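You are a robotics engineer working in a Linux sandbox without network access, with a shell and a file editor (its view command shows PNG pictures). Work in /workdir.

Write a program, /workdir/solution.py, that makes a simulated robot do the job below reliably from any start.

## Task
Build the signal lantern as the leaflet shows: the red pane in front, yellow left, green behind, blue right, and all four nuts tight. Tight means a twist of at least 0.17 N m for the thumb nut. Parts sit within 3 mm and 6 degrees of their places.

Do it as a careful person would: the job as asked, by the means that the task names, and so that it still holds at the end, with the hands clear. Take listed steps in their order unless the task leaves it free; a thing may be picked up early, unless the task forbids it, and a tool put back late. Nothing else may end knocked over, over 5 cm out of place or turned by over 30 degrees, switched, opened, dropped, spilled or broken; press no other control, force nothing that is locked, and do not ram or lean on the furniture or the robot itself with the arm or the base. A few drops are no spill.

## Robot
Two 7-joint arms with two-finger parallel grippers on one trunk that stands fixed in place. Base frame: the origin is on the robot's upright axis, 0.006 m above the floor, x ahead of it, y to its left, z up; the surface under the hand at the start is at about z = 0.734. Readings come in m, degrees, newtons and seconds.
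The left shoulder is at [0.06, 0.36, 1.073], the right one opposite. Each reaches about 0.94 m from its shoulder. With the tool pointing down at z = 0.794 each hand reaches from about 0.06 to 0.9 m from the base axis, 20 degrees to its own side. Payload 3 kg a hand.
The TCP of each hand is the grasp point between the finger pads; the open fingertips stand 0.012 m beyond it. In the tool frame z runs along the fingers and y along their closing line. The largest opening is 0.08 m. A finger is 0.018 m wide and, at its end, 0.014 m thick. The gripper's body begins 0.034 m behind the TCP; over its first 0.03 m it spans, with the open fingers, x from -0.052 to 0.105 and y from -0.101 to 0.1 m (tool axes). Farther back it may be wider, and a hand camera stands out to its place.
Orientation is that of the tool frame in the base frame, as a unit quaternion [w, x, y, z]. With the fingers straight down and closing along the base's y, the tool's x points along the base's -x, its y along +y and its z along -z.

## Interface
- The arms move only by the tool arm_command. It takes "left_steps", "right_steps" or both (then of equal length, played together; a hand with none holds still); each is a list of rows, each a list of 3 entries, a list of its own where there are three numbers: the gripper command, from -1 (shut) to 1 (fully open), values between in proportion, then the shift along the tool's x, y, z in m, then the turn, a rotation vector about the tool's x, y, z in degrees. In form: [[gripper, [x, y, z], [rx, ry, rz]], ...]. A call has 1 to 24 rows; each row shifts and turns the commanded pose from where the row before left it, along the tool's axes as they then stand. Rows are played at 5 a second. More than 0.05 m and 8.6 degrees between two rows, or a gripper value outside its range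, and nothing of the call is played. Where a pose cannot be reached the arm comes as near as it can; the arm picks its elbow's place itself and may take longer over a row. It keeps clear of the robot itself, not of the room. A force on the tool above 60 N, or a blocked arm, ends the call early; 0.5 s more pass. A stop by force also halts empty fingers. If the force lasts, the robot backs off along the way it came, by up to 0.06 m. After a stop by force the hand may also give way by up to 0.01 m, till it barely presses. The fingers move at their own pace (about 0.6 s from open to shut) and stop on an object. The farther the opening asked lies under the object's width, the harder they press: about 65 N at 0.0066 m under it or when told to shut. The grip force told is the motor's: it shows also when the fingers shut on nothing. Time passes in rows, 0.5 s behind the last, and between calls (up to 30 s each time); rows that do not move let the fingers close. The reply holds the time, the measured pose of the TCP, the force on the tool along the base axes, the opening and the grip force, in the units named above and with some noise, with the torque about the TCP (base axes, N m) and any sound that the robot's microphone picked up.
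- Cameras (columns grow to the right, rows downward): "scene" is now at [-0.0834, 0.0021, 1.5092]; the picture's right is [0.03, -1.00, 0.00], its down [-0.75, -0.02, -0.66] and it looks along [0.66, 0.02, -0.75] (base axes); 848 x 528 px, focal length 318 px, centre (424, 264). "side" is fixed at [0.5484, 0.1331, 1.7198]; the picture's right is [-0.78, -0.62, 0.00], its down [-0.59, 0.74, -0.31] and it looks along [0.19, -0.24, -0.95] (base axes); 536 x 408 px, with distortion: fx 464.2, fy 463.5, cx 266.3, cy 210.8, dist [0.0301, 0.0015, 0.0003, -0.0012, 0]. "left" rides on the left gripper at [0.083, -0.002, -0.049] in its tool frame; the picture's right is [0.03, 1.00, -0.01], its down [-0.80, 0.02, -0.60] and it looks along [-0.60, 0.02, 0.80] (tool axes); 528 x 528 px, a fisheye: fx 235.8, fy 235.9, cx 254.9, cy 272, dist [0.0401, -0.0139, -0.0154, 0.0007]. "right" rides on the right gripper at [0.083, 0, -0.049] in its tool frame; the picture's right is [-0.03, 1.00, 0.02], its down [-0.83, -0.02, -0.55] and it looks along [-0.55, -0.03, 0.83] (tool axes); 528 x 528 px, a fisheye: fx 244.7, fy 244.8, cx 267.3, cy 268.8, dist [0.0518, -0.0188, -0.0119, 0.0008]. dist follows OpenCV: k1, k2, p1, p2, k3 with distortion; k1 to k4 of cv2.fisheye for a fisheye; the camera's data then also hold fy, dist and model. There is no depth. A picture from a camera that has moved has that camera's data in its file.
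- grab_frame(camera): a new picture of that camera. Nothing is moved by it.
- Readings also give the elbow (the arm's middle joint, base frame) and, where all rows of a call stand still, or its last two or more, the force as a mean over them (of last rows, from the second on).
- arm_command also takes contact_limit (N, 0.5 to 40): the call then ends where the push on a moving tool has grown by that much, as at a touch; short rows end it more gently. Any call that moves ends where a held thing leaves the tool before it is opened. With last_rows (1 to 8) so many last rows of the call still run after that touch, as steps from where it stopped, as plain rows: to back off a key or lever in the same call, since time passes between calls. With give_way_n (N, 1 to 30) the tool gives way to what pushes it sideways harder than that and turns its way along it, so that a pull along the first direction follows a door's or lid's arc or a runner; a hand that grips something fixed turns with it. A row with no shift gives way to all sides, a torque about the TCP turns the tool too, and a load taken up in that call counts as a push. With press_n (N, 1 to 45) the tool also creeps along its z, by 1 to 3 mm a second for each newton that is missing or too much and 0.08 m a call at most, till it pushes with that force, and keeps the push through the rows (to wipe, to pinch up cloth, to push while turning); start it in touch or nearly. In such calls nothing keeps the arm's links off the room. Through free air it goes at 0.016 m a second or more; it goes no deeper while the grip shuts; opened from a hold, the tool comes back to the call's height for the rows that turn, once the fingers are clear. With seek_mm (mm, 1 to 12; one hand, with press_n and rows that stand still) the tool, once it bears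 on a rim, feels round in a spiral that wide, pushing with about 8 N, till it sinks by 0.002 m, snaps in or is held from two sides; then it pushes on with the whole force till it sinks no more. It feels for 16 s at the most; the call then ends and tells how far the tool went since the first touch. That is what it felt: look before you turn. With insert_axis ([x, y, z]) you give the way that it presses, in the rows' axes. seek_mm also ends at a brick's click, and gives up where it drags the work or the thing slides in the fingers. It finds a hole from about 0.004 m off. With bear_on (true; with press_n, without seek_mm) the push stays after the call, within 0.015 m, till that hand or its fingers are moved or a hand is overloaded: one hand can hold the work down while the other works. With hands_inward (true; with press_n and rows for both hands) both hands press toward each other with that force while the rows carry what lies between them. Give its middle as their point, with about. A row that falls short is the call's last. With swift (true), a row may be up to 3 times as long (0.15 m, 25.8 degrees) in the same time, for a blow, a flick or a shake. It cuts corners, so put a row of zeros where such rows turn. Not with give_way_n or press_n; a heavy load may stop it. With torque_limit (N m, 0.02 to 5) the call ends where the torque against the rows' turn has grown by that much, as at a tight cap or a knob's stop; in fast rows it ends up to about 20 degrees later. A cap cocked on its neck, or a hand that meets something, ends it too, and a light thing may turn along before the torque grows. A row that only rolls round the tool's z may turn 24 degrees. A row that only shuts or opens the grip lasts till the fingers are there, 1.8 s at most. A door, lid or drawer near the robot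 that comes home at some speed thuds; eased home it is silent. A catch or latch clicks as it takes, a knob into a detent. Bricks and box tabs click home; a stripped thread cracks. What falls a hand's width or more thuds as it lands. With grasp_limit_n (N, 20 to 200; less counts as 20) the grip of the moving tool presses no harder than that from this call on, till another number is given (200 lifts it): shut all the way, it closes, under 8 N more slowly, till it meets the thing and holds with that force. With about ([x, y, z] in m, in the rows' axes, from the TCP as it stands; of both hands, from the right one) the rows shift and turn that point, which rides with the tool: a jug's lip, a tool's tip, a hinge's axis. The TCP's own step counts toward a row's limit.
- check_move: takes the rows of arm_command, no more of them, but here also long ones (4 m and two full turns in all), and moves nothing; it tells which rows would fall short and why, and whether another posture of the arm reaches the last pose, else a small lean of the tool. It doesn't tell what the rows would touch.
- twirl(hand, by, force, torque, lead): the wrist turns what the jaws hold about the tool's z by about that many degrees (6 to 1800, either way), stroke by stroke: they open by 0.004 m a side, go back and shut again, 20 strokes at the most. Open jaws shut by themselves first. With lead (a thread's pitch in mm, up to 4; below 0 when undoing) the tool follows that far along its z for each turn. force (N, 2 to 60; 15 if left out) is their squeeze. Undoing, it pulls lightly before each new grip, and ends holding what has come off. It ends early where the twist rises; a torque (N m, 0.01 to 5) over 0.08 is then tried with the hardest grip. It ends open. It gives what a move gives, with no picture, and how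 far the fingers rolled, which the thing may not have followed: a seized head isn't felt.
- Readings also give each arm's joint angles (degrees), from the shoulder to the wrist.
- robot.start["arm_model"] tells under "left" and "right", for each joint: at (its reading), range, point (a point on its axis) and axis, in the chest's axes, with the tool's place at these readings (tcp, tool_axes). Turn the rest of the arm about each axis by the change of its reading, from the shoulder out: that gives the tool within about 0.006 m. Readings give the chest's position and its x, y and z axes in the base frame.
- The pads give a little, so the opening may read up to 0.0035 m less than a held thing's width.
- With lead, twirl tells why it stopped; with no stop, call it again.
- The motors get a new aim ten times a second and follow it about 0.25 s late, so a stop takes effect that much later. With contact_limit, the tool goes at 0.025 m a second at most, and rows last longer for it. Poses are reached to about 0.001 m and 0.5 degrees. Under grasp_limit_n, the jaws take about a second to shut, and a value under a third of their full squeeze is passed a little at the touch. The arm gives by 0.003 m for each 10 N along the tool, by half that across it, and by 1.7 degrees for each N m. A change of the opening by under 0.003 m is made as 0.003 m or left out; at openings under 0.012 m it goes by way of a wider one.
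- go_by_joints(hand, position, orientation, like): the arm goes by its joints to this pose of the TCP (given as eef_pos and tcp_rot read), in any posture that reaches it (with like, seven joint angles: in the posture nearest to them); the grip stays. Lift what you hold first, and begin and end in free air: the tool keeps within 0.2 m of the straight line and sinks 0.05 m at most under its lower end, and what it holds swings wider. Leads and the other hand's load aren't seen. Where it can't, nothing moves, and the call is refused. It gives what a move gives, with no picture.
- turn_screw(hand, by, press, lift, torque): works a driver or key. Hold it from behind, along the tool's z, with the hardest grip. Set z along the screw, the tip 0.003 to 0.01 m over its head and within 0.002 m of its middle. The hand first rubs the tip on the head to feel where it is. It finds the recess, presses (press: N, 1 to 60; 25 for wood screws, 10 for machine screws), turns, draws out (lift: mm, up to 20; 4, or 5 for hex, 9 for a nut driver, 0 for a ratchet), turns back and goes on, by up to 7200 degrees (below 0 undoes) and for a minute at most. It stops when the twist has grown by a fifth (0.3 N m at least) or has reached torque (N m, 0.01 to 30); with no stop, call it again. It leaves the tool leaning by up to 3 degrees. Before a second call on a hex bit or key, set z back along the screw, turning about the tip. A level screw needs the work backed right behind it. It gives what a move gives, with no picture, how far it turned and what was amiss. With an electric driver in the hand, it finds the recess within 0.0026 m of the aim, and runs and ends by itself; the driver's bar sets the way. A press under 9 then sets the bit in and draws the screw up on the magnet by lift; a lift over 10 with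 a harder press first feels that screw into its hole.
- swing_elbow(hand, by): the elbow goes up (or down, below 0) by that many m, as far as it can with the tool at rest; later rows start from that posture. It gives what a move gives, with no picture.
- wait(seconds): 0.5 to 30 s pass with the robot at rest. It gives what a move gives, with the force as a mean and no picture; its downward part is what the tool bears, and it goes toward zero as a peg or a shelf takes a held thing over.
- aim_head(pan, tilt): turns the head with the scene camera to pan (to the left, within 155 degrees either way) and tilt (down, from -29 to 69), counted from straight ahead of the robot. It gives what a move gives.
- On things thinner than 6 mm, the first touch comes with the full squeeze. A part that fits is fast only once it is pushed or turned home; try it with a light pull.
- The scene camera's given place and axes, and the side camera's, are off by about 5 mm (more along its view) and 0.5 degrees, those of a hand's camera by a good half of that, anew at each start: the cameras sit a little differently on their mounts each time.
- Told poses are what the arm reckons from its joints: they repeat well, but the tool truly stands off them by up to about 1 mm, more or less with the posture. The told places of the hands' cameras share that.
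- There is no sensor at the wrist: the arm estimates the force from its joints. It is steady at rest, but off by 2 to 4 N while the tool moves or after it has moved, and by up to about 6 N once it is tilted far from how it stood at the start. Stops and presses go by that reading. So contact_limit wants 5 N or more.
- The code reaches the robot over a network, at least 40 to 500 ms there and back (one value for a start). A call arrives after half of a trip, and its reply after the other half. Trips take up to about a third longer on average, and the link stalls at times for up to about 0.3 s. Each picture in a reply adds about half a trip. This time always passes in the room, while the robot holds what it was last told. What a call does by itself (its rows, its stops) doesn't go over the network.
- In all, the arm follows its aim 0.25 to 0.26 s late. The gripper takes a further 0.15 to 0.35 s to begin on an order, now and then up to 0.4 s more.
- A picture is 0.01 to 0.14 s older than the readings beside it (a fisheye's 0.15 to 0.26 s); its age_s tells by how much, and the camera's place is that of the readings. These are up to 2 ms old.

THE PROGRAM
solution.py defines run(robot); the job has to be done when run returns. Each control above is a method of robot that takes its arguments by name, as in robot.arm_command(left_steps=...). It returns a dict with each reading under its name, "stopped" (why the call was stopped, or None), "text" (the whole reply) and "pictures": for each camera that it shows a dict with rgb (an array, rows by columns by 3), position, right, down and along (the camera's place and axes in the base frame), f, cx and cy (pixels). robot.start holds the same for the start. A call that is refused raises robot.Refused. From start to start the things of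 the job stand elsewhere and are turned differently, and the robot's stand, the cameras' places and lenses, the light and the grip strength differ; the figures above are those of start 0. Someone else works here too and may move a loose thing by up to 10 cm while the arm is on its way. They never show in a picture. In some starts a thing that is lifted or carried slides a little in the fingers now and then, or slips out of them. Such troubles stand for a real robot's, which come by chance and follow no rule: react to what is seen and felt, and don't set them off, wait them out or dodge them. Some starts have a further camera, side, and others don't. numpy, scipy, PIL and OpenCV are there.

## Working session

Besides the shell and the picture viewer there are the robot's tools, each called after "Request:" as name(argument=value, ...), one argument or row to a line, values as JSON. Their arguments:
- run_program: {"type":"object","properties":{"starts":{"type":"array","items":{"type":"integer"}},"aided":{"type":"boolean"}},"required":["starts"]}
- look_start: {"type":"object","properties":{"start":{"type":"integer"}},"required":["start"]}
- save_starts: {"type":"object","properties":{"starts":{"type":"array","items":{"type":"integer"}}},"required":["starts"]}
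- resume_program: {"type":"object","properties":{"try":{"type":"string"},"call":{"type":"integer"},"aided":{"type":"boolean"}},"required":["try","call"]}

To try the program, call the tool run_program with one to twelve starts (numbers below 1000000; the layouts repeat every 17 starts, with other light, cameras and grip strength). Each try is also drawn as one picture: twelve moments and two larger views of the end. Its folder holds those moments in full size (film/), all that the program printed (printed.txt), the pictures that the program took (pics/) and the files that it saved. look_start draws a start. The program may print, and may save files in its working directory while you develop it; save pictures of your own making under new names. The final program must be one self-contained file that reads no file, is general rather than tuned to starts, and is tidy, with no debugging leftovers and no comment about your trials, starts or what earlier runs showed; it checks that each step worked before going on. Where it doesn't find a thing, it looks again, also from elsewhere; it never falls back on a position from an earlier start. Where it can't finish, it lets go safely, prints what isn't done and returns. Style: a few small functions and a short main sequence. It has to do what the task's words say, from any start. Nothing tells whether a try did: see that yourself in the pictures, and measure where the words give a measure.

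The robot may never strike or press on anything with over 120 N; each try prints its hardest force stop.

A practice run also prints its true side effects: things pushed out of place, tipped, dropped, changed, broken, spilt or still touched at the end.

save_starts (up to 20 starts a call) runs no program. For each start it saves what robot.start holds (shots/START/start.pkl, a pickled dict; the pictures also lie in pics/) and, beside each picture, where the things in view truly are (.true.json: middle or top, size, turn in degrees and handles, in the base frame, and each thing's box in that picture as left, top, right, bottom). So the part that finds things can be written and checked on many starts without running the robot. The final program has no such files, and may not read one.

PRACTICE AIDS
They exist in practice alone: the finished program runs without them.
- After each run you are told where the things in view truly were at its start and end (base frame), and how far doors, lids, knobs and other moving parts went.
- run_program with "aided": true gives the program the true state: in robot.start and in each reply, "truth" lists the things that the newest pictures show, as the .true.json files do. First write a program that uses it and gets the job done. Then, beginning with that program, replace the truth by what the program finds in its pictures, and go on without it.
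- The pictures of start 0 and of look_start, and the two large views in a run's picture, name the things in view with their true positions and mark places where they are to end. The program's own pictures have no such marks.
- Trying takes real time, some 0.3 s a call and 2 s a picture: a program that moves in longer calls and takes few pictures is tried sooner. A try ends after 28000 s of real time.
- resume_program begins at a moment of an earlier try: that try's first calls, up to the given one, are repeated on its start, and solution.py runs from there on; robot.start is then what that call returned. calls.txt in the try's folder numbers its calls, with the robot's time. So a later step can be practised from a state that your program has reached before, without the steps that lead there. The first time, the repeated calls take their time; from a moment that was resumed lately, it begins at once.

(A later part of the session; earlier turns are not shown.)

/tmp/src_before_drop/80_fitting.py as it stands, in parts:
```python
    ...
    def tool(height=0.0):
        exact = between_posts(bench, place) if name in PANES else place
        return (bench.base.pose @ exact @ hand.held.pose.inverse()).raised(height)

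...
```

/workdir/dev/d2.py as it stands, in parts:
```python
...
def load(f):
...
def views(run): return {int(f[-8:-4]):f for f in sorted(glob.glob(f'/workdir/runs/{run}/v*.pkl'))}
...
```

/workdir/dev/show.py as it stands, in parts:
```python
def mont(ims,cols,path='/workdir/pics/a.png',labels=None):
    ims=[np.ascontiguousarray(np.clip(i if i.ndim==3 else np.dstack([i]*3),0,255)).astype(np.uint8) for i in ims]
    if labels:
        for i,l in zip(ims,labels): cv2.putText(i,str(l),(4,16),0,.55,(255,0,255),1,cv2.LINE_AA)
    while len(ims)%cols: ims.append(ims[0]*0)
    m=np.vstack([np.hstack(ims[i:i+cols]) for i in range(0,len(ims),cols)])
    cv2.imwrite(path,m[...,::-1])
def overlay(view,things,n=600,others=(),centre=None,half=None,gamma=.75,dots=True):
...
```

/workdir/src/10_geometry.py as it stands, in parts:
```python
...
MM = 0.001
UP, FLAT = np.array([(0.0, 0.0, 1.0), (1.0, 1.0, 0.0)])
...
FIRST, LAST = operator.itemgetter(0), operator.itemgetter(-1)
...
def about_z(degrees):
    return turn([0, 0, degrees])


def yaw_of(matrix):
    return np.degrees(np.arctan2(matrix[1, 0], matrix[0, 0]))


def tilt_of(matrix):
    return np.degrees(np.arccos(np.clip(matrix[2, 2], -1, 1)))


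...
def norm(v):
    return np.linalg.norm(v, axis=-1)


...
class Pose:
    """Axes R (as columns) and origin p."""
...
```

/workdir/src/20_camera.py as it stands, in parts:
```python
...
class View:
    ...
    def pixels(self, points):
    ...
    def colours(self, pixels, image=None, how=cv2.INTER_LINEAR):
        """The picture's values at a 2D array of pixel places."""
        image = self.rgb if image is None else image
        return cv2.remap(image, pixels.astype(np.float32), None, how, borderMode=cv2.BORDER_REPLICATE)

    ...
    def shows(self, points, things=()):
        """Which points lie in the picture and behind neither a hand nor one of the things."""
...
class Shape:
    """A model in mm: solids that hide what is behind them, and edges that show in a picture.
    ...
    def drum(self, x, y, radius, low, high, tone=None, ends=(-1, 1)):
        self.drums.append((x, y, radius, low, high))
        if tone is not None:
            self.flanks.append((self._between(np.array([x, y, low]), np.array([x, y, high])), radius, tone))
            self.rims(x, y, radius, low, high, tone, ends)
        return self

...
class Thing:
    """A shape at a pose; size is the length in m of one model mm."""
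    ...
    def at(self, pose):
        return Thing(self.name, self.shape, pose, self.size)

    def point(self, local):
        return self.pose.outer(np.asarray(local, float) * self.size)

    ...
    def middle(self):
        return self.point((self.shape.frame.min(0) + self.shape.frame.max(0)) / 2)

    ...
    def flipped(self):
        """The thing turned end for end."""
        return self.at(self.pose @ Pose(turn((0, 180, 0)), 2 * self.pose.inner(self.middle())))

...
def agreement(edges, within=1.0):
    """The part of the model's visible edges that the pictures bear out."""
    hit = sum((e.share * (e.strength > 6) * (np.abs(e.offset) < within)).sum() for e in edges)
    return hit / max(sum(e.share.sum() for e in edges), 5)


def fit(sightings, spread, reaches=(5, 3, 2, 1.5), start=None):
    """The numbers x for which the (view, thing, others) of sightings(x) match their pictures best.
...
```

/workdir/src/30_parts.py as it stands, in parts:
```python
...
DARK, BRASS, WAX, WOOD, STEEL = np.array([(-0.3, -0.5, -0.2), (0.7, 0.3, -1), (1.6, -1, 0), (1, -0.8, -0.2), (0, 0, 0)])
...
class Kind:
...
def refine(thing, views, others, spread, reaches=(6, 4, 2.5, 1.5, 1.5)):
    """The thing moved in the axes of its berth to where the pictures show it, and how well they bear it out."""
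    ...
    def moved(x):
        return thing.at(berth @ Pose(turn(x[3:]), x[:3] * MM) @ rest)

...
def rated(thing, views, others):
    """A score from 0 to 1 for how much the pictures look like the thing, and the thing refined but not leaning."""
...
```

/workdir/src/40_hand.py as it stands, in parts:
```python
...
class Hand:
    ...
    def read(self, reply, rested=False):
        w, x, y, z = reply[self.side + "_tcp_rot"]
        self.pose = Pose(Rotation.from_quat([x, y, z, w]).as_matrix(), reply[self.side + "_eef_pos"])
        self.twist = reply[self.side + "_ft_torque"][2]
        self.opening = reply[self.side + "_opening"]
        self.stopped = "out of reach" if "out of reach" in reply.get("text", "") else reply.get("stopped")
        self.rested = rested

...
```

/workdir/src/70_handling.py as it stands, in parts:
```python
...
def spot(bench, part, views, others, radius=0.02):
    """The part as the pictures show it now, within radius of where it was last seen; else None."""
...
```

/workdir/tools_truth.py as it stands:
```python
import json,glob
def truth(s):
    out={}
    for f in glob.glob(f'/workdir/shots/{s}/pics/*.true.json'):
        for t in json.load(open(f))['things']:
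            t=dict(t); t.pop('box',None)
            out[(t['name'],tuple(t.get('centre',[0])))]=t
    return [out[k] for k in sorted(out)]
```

```bash
cd /workdir && cat dev/d2.py dev/t24.py dev/fk.sh dev/lg.sh; ls runs | tr '\n' ' '; ls dev; cat dev/fake2.py
```

```text
import sys, pickle, glob, time
sys.path.insert(0,"/workdir")
for _f in sorted(glob.glob('/workdir/src/*.py')): exec(compile(open(_f).read(),_f,'exec'))
np.set_printoptions(precision=2,suppress=True,linewidth=200)
exec(open('/workdir/dev/show.py').read())
from tools_truth import truth
def DBG(*a,level=1):
    if level<9: print(*[round(float(v),3) if isinstance(v,(float,np.floating)) else v for v in a])
def TRUTH(t): return ''
def load(f):
    r=pickle.load(open(f,'rb')); p=dict(r['pic']); p['rgb']=cv2.imdecode(r['png'],1)
    v=View(p); v.tool=Pose(*r['tool']); v.screens=[Thing('hand',gripper_shape(r['opening']/MM),v.tool)]
    v=v.corrected(Pose(*r['error'])); v.balance(r.get('level',.74)); v.rec=r
    s=r.get('size',MM); mk=lambda n,p:Thing(n.strip(),KINDS[n.strip()].shape,Pose(*p),s)
    v.base=mk('base',r['base']) if r.get('base') else None
    v.loose=[mk(*x) for x in r.get('loose',[])]; v.racks=[mk(*x) for x in r.get('racks',[])]
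    v.fitted=[(lambda t:t.at(v.base.pose@t.pose))(mk(*x)) for x in r.get('fitted',[])] if v.base else []
    v.held=(lambda t:t.at(v.tool@t.pose))(mk(*r['held'])) if r['held'] else None
    v.things=[t for t in [v.base,*v.fitted,*v.loose,v.held] if t]
    return v
def views(run): return {int(f[-8:-4]):f for f in sorted(glob.glob(f'/workdir/runs/{run}/v*.pkl'))}
def rot_of(q): return Rotation.from_quat([q[1], q[2], q[3], q[0]]).as_matrix()
def mkview(p,w=80):
    v=View(p); v.tool=Pose(rot_of(p['q']),p['p']); v.screens=[Thing('hand',gripper_shape(w),v.tool)]; return v
exec(open('/workdir/dev/d2.py').read())
ims=[];L=[]
for run,k,name in [('022_start14',126,'nut'),('022_start14',195,'nut'),('022_start14',213,'nut'),('022_start14',324,'nut'),('022_start7',136,'nut'),('022_start7',163,'nut'),('022_start7',209,'nut'),('022_start7',232,'nut'),
  ('022_start14',945,'candle'),('022_start14',1028,'candle'),('022_start14',1052,'candle'),('022_start14',1100,'candle'),('022_start14',1608,'candle'),('022_start14',1708,'candle'),('022_start14',2267,'candle'),('022_start14',2286,'candle')]:
    v=load(views(run)[k]); T=min([t for t in v.rec['truth'] if name in t['name']],key=lambda t:norm(np.array(t['centre'])-v.tool.p))
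    ims.append(overlay(v,[],330,centre=T['centre'],half=36 if name=='nut' else 75,gamma=1)); L.append('%s %d t%d'%(run[-2:],k,T['tilt']))
mont(ims,4,labels=L)
#!/bin/bash
# fk.sh "list1" "list2"
cd /workdir; python3 dev/fake.py $1 > /tmp/f1 2>&1 & python3 dev/fake.py $2 > /tmp/f2 2>&1; wait; cat /tmp/f1 /tmp/f2 | grep -v '^The lantern' | sed -E 's/ T[lr]108//g; s/\| .*calls,//'
#!/bin/bash
# lg.sh run from to [width]
awk -F'[][]' -v a=$2 -v b=$3 '$2>=a && $2<=b' /workdir/runs/$1/log.txt | grep -v -E ' (play|again|calib) ' | sed -E 's/arm_command//; s/contact_limit/cl/; s/grasp_limit_n/gl/; s/; the commanded.*//; s/ +/ /g' | cut -c1-${4:-190}
002_start13 003_start13 005_start9 006_start9 007_start102 007_start104 007_start105 007_start106 007_start107 007_start108 007_start110 007_start113 007_start114 007_start115 007_start116 007_start117 008_start9 009_start9 010_start13 010_start9 011_start9 012_start9 013_start9 014_start9 015_start9 016_start0 016_start1 016_start13 016_start5 017_start10 017_start12 017_start6 017_start7 018_start12 019_start14 019_start23 019_start27 019_start7 020_start7 021_start7 022_start14 022_start7 cal9.pkl
d1.py
d2.py
dbg.py
e1.py
e2.py
ed.py
embed.py
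fake.py
fake2.py
fk.sh
grasps.py
ins.py
lay.py
lg.sh
lib0.py
m.py
mont.py
old_steps.py
rooms.pkl
show.py
strokes.py
t1.py
t10.py
t11.py
t12.py
t13.py
t14.py
t15.py
t16.py
t17.py
t18.py
t19.py
t2.py
t20.py
t21.py
t22.py
t23.py
t24.py
t3.py
t4.py
t5.py
t6.py
t7.py
t8.py
t9.py
x1.py
# kinematic dry run of the planning on all layouts
exec(open('/workdir/dev/lay.py').read())
LOG=[]
def DBG(*a,level=1):
    if a[0]=='take': LOG.append('%s/%s%s%s%s'%(a[1][:2],a[2][0],'' if abs(a[4])<1 else '%.0f'%a[4],'L%.0f'%a[7] if a[7]>1 else '','X' if a[8] else ''))
    if a[0]=='draw': LOG.append('DRAW%s %.1f %.3f %s'%a[1:])
    if a[0] in('set down',): LOG.append('SET')
    if a[0]=='site': LOG.append('site(%.2f,%.2f)'%tuple(a[1][:2]))
    if a[0]=='tighten': LOG.append('T%s%d'%(a[1][0],a[2]-a[3]))
    if a[0]=='TROUBLE': LOG.append(str(a[1])); raise KeyError(a[1])
class Fake:
    class Refused(Exception): pass
    def __init__(s,st): s.start=st; s.P={k:Pose(rot_of(st[k+'_tcp_rot']),st[k+'_eef_pos']) for k in('left','right')}; s.w={'left':.08,'right':.08}; s.hard=False; s.turned=0; s.t=0; s.n=0; s.B=None
    def reply(s,stopped=None):
        r={'stopped':stopped}
        for k,P in s.P.items():
            q=Rotation.from_matrix(P.R).as_quat(); r.update({k+'_tcp_rot':[q[3],*q[:3]],k+'_eef_pos':P.p,k+'_ft_torque':[0,0,.5*s.hard*(s.w[k]<.025)],k+'_opening':s.w[k]})
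        return r
    def check_move(s,**kw): assert len(list(kw.values())[0])<=24; s.checks=getattr(s,'checks',0)+1; return {'text':'ok'}
    def wait(s,seconds): return s.reply()
    def arm_command(s,**kw):
        k='left' if 'left_steps' in kw else 'right'; rows=kw[k+'_steps']; assert 0<len(rows)<=24; s.n+=1; s.t+=.8
        h=s.B.hands[k=='right']; o=s.B.other(h)
        for g,d,r in rows:
            assert norm(np.array(d))<=.05 and (norm(np.array(r))<=8.6 or (not any(d) and not any(r[:2]) and abs(r[2])<=24)) and -1<=g<=1,(g,d,r)
            s.P[k]=s.P[k]@Pose(turn(r),d); s.w[k]=max((g+1)*.04,open_width(h.held,0) if h.held else 0); s.t+=max(.2,norm(np.array(d))/.025*('contact_limit' in kw))
            if norm(np.array(d))>.012 or (norm(np.array(r))>4 and s.P[k].p[2]>s.B.level+.16):
                body=h.body(s.P[k],s.w[k]); T=s.B.things()+[o.body(o.pose,o.opening)]
                for t in T:
                    if t.distance(s.P[k].p[None])[0]<.2:
                        g1=body.gap([t]); g2=h.held.at(s.P[k]@h.held.pose).gap([t]) if h.held else 1
                        if min(g1,g2)<(.02 if t.name=='hand' else .006): LOG.append('NEAR:%s %.0f/%.0f'%(t.name,g1*1000,g2*1000))
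        if 'grasp_limit_n' in kw: s.hard=kw['grasp_limit_n']==200
        if 'torque_limit' in kw:
            s.turned+=sum(r[2][2] for r in rows)
            if s.turned>2100: s.turned=0; return s.reply('torque')
        return s.reply()
grips_it=lambda h,p:True; sight=lambda b,h:[]; see_play=lambda b,v:None; spot=lambda b,p,*a:p; is_fitted=lambda *a:True; find_lantern=lambda *a:None
Bench.look=lambda b,h:None
def lower(hand,home): hand.feel(hand.aim.raised(home-hand.aim.p[2]),.02)
_take=take
def take(b,plan):
    if plan.effort>4: LOG.append('(%.1f)'%plan.effort)
    return _take(b,plan)

_D=DBG
def DBG(*a,level=1):
    if a[0]=='route': LOG.append('route%d'%a[1].count('['))
    elif a[0]=='set down': LOG.append('SET%.0f'%a[3])
    else: _D(*a)
def find_table(v,l): return R.B.rim.points
rng=np.random.default_rng(int(sys.argv[1]))
for s in map(int,sys.argv[2:]):
  for name,tilt in [('post',90),('post',90),('yellow',90),('yellow',90),('candle',90)]:
    st=pickle.load(open(f'shots/{s}/start.pkl','rb')); R=Fake(st); B=R.B=layout(s,Bench(R)); make_room(B); LOG.clear(); t0=time.time(); R.checks=0
    if name=='nut': B.fitted=[B.model(n).at(p) for n in ('post',*PANES,'roof') for p in B.free_places(n)]; B.loose=[t for t in B.loose if t.name=='nut' or 'rack' in t.name]
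    if name=='yellow': B.fitted=[B.model(n).at(p) for n in ('post','candle') for p in B.free_places(n)]; B.loose=[t for t in B.loose if t.name not in('post','candle')]
    old=[t for t in B.loose if t.name==name]; B.loose=[t for t in B.loose if t.name!=name]
    while True:
        k=rng.random(); p=(k*old[0].pose.p+(1-k)*B.base.pose.p+rng.normal(0,.04,3))*FLAT; m=B.model(name,tilt,B.level)
        part=m.at(Pose(about_z(rng.random()*360),p)@m.pose)
        if part.gap(B.things())>.003: break
    B.loose.append(part)
    try: fetch(B,name)
    except Trouble as t: LOG.append('TROUBLE '+str(t))
    print(s,name,tilt,p[:2],'gap %.0f'%(part.gap([t for t in B.things() if t.name!=name])*1e3),' '.join(LOG),'| %.0fs cpu %d checks'%(time.time()-t0,R.checks),flush=True)
```

```bash
cd /workdir && cat > dev/t25.py <<'E'
# collect close-ups of loose nuts and candles
exec(open('/workdir/dev/d2.py').read())
import re,os
out=[]
for run in sorted(os.listdir('runs')):
    if not os.path.exists(f'runs/{run}/log.txt') or run<'016': continue
    V=views(run)
    for l in open(f'runs/{run}/log.txt'):
        m=re.match(r'\[(\d+)\] spot (nut|candle)',l)
        if m and int(m[1]) in V: out.append((run,int(m[1]),m[2]))
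print(len(out)); pickle.dump(out,open('/tmp/close.pkl','wb'))
r=pickle.load(open(views('022_start14')[945],'rb')); print([t for t in r['truth'] if 'candle' in t['name']])
for run,k,name in out:
    r=pickle.load(open(views(run)[k],'rb')); T=[t for t in (r['truth'] or []) if name in t['name']]
    T=min(T,key=lambda t:norm(np.array(t['centre'])-r['tool'][1])) if T else None
    print(run[:3]+run[9:],k,name[0],T and T['tilt'],end=' | ')
E
python3 dev/t25.py
```

```text
81
[{'name': 'lantern candle', 'centre': [0.648, 0.364, 0.776], 'size': [0.04, 0.04, 0.055], 'yaw': 43.0, 'tilt': 0, 'foot_top_z': [0.748, 0.803]}]
0160 49 c 0 | 0160 373 n 0 | 0160 548 n 0 | 0160 715 n 0 | 0160 874 n 0 | 0161 49 c 0 | 0161 407 n 0 | 0161 546 n 0 | 0161 690 n 0 | 0161 821 n 0 | 01613 49 c 0 | 01613 377 n 0 | 01613 573 n 0 | 01613 729 n 0 | 01613 855 n 0 | 0165 50 c 0 | 0165 376 n 0 | 0165 616 n 0 | 0165 799 n 0 | 0165 1026 n 0 | 01710 43 c 0 | 01712 64 c 0 | 01712 79 c 0 | 01712 477 n 0 | 01712 620 n 0 | 01712 735 n 0 | 01712 853 n 0 | 01712 887 n 0 | 0177 43 c 0 | 01923 77 c 0 | 01923 526 n 0 | 01923 621 n 0 | 01923 711 n 0 | 01923 808 n 0 | 01927 43 c 0 | 01927 439 n 0 | 01927 472 n 0 | 01927 559 n 0 | 01927 676 n 0 | 01927 779 n 0 | 0197 43 c 0 | 0197 451 n 0 | 0197 559 n 0 | 0197 673 n 0 | 0197 797 n 0 | 0207 5 c 0 | 0207 138 n 0 | 0207 151 n 0 | 0207 165 n 0 | 0207 176 n 0 | 02214 126 n 0 | 02214 195 n 90 | 02214 213 n 0 | 02214 324 n 0 | 02214 359 n 0 | 02214 470 n 0 | 02214 505 n 0 | 02214 616 n 0 | 02214 651 n 0 | 02214 762 n 0 | 02214 797 n 0 | 02214 908 n 0 | 02214 945 c 0 | 02214 1028 c 90 | 02214 1052 c 90 | 02214 1100 c 0 | 02214 1526 c 0 | 02214 1608 c 90 | 02214 1708 c 90 | 02214 1727 c 0 | 02214 1730 c 0 | 02214 2195 c 0 | 02214 2267 c 90 | 02214 2286 c 180 | 0227 68 n 0 | 0227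 136 n 90 | 0227 163 n 90 | 0227 209 n 90 | 0227 232 n 0 | 0227 313 c 0 | 0227 355 c 0 | 
```

```bash
cd /workdir && cat > dev/t26.py <<'E'
exec(open('/workdir/dev/d2.py').read())
def speck(thing,views,z):
    out=[]
    for v in views:
        p=thing.point(z*UP)[None]
        if not v.shows(p,[thing])[0]: out.append(np.nan); continue
        px=v.pixels(p)[0]; r=v.focal[0]*3.5*MM/norm(p[0]-v.pose.p)
        g=np.stack(np.meshgrid(*[np.linspace(-r,r,11)]*2),-1)+px
        t=v.colours(g,v.tones)[...,1]; out.append(np.median(t)-t.min())
    return np.array(out)
for run,k,name in pickle.load(open('/tmp/close.pkl','rb')):
    if name!='candle': continue
    v=load(views(run)[k]); T=min([t for t in v.rec['truth'] if name in t['name']],key=lambda t:norm(np.array(t['centre'])-v.tool.p))
    part=min([t for t in v.loose if t.name==name],key=lambda t:norm(t.middle()-T['centre'])); others=[t for t in v.things if t is not part]
    s,seen=rated(part,[v],others)
    print(run,k,T['tilt'],T['yaw'],'model',round(tilt_of(part.pose.R)),round(s,2),(seen.middle()-T['centre'])*1000, 'along',round((seen.middle()-T['centre'])@seen.pose.R[:,2]*1000,1),[speck(e,[v],52) for e in (seen,seen.flipped())])
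E
python3 dev/t26.py
```

```text
016_start0 49 0 143.0 model 0 0.98 [-0.39 -0.3  -0.46] along -0.5 [array([0.67], dtype=float32), array([nan])]
016_start1 49 0 -138.0 model 0 0.99 [-0.49 -0.17 -0.82] along -0.8 [array([0.88], dtype=float32), array([nan])]
016_start13 49 0 -170.0 model 0 0.73 [2.   1.04 0.4 ] along 0.4 [array([0.65], dtype=float32), array([nan])]
016_start5 50 0 -1.0 model 0 0.97 [ 0.47  0.33 -0.95] along -0.9 [array([1.02], dtype=float32), array([nan])]
017_start10 43 0 -34.0 model 0 0.93 [ 0.27 -0.12 -0.05] along -0.0 [array([1.], dtype=float32), array([nan])]
017_start12 64 0 -19.0 model 0 0.89 [ 1.12  0.81 -0.6 ] along -0.6 [array([0.76], dtype=float32), array([nan])]
017_start12 79 0 12.0 model 0 0.99 [ 0.25 -0.18 -0.6 ] along -0.6 [array([0.69], dtype=float32), array([nan])]
017_start7 43 0 100.0 model 0 0.98 [-0.04 -0.59 -0.55] along -0.5 [array([0.6], dtype=float32), array([nan])]
019_start23 77 0 -42.0 model 0 0.95 [-0.19  0.79 -0.17] along -0.2 [array([0.79], dtype=float32), array([nan])]
019_start27 43 0 -34.0 model 0 0.92 [ 0.15  0.35 -0.4 ] along -0.4 [array([0.66], dtype=float32), array([nan])]
019_start7 43 0 100.0 model 0 0.97 [ 0.14 -0.91 -0.61] along -0.6 [array([0.66], dtype=float32), array([nan])]
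020_start7 5 0 100.0 model 0 0.98 [ 0.07 -0.62 -0.61] along -0.6 [array([0.65], dtype=float32), array([nan])]
022_start14 945 0 43.0 model 0 0.82 [ 1.45 -0.84 -1.07] along -1.1 [array([1.15], dtype=float32), array([nan])]
022_start14 1028 90 -45.0 model 90 0.95 [-0.21 -0.61  0.64] along 0.6 [array([nan]), array([0.04], dtype=float32)]
022_start14 1052 90 -45.0 model 90 0.99 [-0.15 -0.28  0.64] along -0.3 [array([nan]), array([nan])]
022_start14 1100 0 22.0 model 0 0.94 [ 0.3  -0.73 -1.07] along -1.1 [array([1.27], dtype=float32), array([nan])]
022_start14 1526 0 22.0 model 180 0.96 [ 0.58 -0.31 -1.07] along 1.1 [array([nan]), array([0.82], dtype=float32)]
022_start14 1608 90 -45.0 model 90 0.91 [ 0.62 -0.48  0.64] along -0.1 [array([0.02], dtype=float32), array([nan])]
022_start14 1708 90 -45.0 model 90 0.97 [-0.23 -0.85  0.64] along -0.8 [array([nan]), array([nan])]
022_start14 1727 0 -126.0 model 0 0.32 [ -0.72 -15.04  -1.07] along -1.1 [array([0.39], dtype=float32), array([nan])]
022_start14 1730 0 -126.0 model 0 0.97 [-0.24 -0.05 -1.07] along -1.1 [array([1.01], dtype=float32), array([nan])]
022_start14 2195 0 -126.0 model 180 1.0 [-0.45  0.41 -1.07] along 1.1 [array([nan]), array([0.92], dtype=float32)]
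022_start14 2267 90 135.0 model 90 0.99 [-0.63  0.25  0.64] along 0.3 [array([nan]), array([nan])]
022_start14 2286 180 -54.0 model 0 0.94 [ 0.49 -0.68 -1.07] along -1.1 [array([0.11], dtype=float32), array([nan])]
022_start7 313 0 100.0 model 0 0.77 [ 0.03 -0.34 -0.71] along -0.7 [array([1.44], dtype=float32), array([nan])]
022_start7 355 0 100.0 model 0 0.96 [-0.65 -0.54 -0.71] along -0.7 [array([0.73], dtype=float32), array([nan])]
```

```bash
cd /workdir && cat > dev/t27.py <<'E'
exec(open('/workdir/dev/d2.py').read())
S=Shape(1.0).drum(0, 0, 11.2, 3.9, 13.6, BRASS).drum(0, 0, 6, 0, 3.9).spot(2.7, 14.3, DARK).spot(2.7,0,DARK)
S2=Shape(1.0).drum(0, 0, 11.2, 3.9, 13.6, BRASS).drum(0, 0, 6, 0, 3.9,STEEL,(-1,)).spot(2.7, 14.3, DARK).spot(2.7,0,DARK)
for run,k,name in pickle.load(open('/tmp/close.pkl','rb')):
    if name!='nut': continue
    v=load(views(run)[k]); T=min([t for t in v.rec['truth'] if name in t['name']],key=lambda t:norm(np.array(t['centre'])-v.tool.p))
    part=min([t for t in v.loose if t.name==name],key=lambda t:norm(t.middle()-T['centre'])); others=[t for t in v.things if t is not part]
    if part.pose.R[2,2]<-.7: part=part.flipped()
    res=[]
    for sh in (part.shape,S,S2):
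        p=Thing('nut',sh,part.pose,part.size)
        res.append([rated(e,[v],others)[0] for e in (p,p.flipped())])
    print(run,k,T['tilt'],np.array(res).ravel(),np.diff(res).ravel())
E
python3 dev/t27.py
```

```text
016_start0 373 0 [0.93 0.82 0.93 0.73 0.93 0.68] [-0.1  -0.2  -0.25]
016_start0 548 0 [0.98 0.8  0.98 0.72 0.98 0.68] [-0.18 -0.26 -0.31]
016_start0 715 0 [0.98 0.83 0.98 0.75 0.98 0.7 ] [-0.15 -0.23 -0.28]
016_start0 874 0 [0.96 0.89 0.96 0.83 0.96 0.81] [-0.07 -0.13 -0.15]
016_start1 407 0 [0.99 0.84 0.99 0.74 0.99 0.71] [-0.15 -0.25 -0.28]
016_start1 546 0 [0.94 0.91 0.94 0.83 0.94 0.8 ] [-0.02 -0.11 -0.14]
016_start1 690 0 [0.95 0.92 0.95 0.85 0.95 0.8 ] [-0.03 -0.1  -0.15]
016_start1 821 0 [0.97 0.81 0.97 0.73 0.97 0.68] [-0.16 -0.24 -0.29]
016_start13 377 0 [0.93 0.82 0.93 0.72 0.93 0.67] [-0.11 -0.21 -0.26]
016_start13 573 0 [0.9  0.92 0.9  0.82 0.9  0.76] [ 0.02 -0.09 -0.14]
016_start13 729 0 [0.9  0.83 0.9  0.62 0.9  0.6 ] [-0.07 -0.28 -0.31]
016_start13 855 0 [0.86 0.52 0.86 0.65 0.86 0.61] [-0.34 -0.2  -0.25]
016_start5 376 0 [0.95 0.92 0.95 0.85 0.95 0.77] [-0.03 -0.1  -0.18]
016_start5 616 0 [0.92 0.74 0.92 0.66 0.92 0.71] [-0.18 -0.26 -0.21]
016_start5 799 0 [0.97 0.9  0.97 0.83 0.97 0.77] [-0.06 -0.14 -0.2 ]
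016_start5 1026 0 [0.92 0.82 0.92 0.76 0.92 0.71] [-0.1  -0.16 -0.21]
017_start12 477 0 [0.93 0.82 0.93 0.71 0.93 0.67] [-0.12 -0.22 -0.26]
017_start12 620 0 [0.9  0.76 0.9  0.77 0.9  0.73] [-0.15 -0.13 -0.17]
017_start12 735 0 [0.96 0.95 0.96 0.87 0.96 0.81] [-0.01 -0.09 -0.15]
017_start12 853 0 [-0.  0. -0.  0. -0.  0.] [0. 0. 0.]
017_start12 887 0 [0.97 0.81 0.97 0.78 0.97 0.75] [-0.16 -0.19 -0.22]
019_start23 526 0 [0.9  0.78 0.9  0.73 0.9  0.7 ] [-0.12 -0.17 -0.2 ]
019_start23 621 0 [0.96 0.88 0.96 0.8  0.96 0.75] [-0.08 -0.16 -0.22]
019_start23 711 0 [0.92 0.8  0.92 0.75 0.92 0.71] [-0.12 -0.17 -0.21]
019_start23 808 0 [0.96 0.79 0.96 0.73 0.96 0.69] [-0.18 -0.24 -0.27]
019_start27 439 0 [ 0. -0.  0. -0.  0. -0.] [-0. -0. -0.]
019_start27 472 0 [0.97 0.75 0.97 0.66 0.97 0.64] [-0.22 -0.3  -0.33]
019_start27 559 0 [0.97 0.87 0.97 0.81 0.97 0.75] [-0.1  -0.15 -0.21]
019_start27 676 0 [0.97 0.88 0.97 0.8  0.97 0.74] [-0.09 -0.16 -0.22]
019_start27 779 0 [0.93 0.82 0.93 0.77 0.93 0.72] [-0.11 -0.16 -0.22]
019_start7 451 0 [0.92 0.81 0.92 0.73 0.92 0.67] [-0.11 -0.19 -0.25]
019_start7 559 0 [0.93 0.85 0.93 0.76 0.93 0.71] [-0.08 -0.16 -0.22]
019_start7 673 0 [0.94 0.85 0.94 0.76 0.94 0.74] [-0.09 -0.19 -0.2 ]
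019_start7 797 0 [0.86 0.84 0.86 0.76 0.86 0.72] [-0.02 -0.1  -0.15]
020_start7 138 0 [0.92 0.85 0.92 0.78 0.92 0.72] [-0.07 -0.15 -0.2 ]
020_start7 151 0 [0.88 0.83 0.88 0.77 0.88 0.71] [-0.05 -0.11 -0.17]
020_start7 165 0 [0.93 0.92 0.93 0.82 0.93 0.75] [-0.01 -0.11 -0.18]
020_start7 176 0 [0.89 0.86 0.89 0.78 0.89 0.74] [-0.03 -0.11 -0.15]
022_start14 126 0 [0.91 0.75 0.91 0.59 0.91 0.58] [-0.16 -0.32 -0.33]
022_start14 195 90 [0.92 0.63 0.86 0.63 0.85 0.68] [-0.29 -0.23 -0.17]
022_start14 213 0 [0.87 0.91 0.87 0.83 0.87 0.76] [ 0.03 -0.05 -0.11]
022_start14 324 0 [0.97 0.95 0.97 0.9  0.97 0.84] [-0.02 -0.07 -0.13]
022_start14 359 0 [0.89 0.91 0.89 0.84 0.89 0.77] [ 0.02 -0.05 -0.12]
022_start14 470 0 [0.97 0.94 0.97 0.89 0.97 0.83] [-0.03 -0.08 -0.14]
022_start14 505 0 [0.87 0.9  0.87 0.85 0.87 0.78] [ 0.04 -0.01 -0.09]
022_start14 616 0 [0.97 0.95 0.97 0.9  0.97 0.83] [-0.01 -0.07 -0.14]
022_start14 651 0 [0.84 0.85 0.84 0.78 0.84 0.73] [ 0.02 -0.06 -0.11]
022_start14 762 0 [0.97 0.95 0.97 0.9  0.97 0.83] [-0.01 -0.07 -0.14]
022_start14 797 0 [0.88 0.9  0.88 0.82 0.88 0.76] [ 0.02 -0.05 -0.11]
022_start14 908 0 [0.97 0.94 0.97 0.9  0.97 0.83] [-0.03 -0.07 -0.14]
022_start7 68 0 [0.9  0.85 0.9  0.74 0.9  0.66] [-0.05 -0.16 -0.24]
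022_start7 136 90 [0.69 0.56 0.62 0.56 0.52 0.37] [-0.13 -0.06 -0.15]
022_start7 163 90 [0.96 0.83 0.91 0.83 0.84 0.83] [-0.13 -0.08 -0.01]
022_start7 209 90 [0.73 0.47 0.7  0.47 0.73 0.51] [-0.26 -0.22 -0.22]
022_start7 232 0 [0.9  0.83 0.9  0.76 0.9  0.71] [-0.07 -0.14 -0.19]
```

```bash
cd /workdir && cat > dev/t28.py <<'E'
exec(open('/workdir/dev/d2.py').read())
ims=[]
for run,k in [('022_start14',195),('022_start7',163),('022_start7',209),('022_start7',136)]:
    name='nut'
    v=load(views(run)[k]); T=min([t for t in v.rec['truth'] if name in t['name']],key=lambda t:norm(np.array(t['centre'])-v.tool.p))
    part=min([t for t in v.loose if t.name==name],key=lambda t:norm(t.middle()-T['centre'])); others=[t for t in v.things if t is not part]
    best=max([refine(part.at(Pose(about_z(y)@part.pose.R,part.middle()+about_z(y)@(part.pose.p-part.middle()))),[v],others,(4,4,2,2,2,5)) for y in range(-40,41,10)],key=LAST)[0]
    def mk(x): 
        return Thing('nut',Shape(1.0).drum(0, 0, 11.2, 3.9+x[8], 13.6, BRASS).drum(0, 0, 6+x[6], x[7], 3.9+x[8],STEEL,(-1,)).spot(2.7, 14.3, DARK).spot(2.7+x[9],x[7],DARK),best.pose.moved(x[:3]*MM,x[3:6]),best.size)
    x,e=fit(lambda x:[(v,mk(x),others)],[3,3,.3,2,2,5,2,1,1,1],(5,4,3,2,1.5,1.5)); print(x,agreement(e),T['yaw'],yaw_of(best.pose.R),yaw_of(part.pose.R))
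    ims.append(overlay(v,[mk(x)],400,centre=T['centre'],half=36,gamma=1))
mont(ims,4)
E
python3 dev/t28.py
```

```text
[ 0.03 -0.1  -0.01 -0.01  0.01 -0.36  0.    0.    0.    0.  ] 0.7610801399502887 134.0 43.88841616603263 152.63813548592879
[-0.02 -0.07  0.01  0.1  -0.03 -0.14  0.    0.    0.    0.  ] 0.6749712343503755 161.0 -15.511162714633025 -14.821145732530942
[ 0.84 -1.82 -0.   -0.17  0.23  1.24  0.    0.    0.    0.  ] 0.4657146991505277 133.0 -144.66002836873798 153.43494882292202
[-1.   -0.87  0.    0.06 -0.05  0.67  0.    0.    0.    0.  ] 0.3159284508491258 161.0 -39.70420517592227 -39.613534782757114
```

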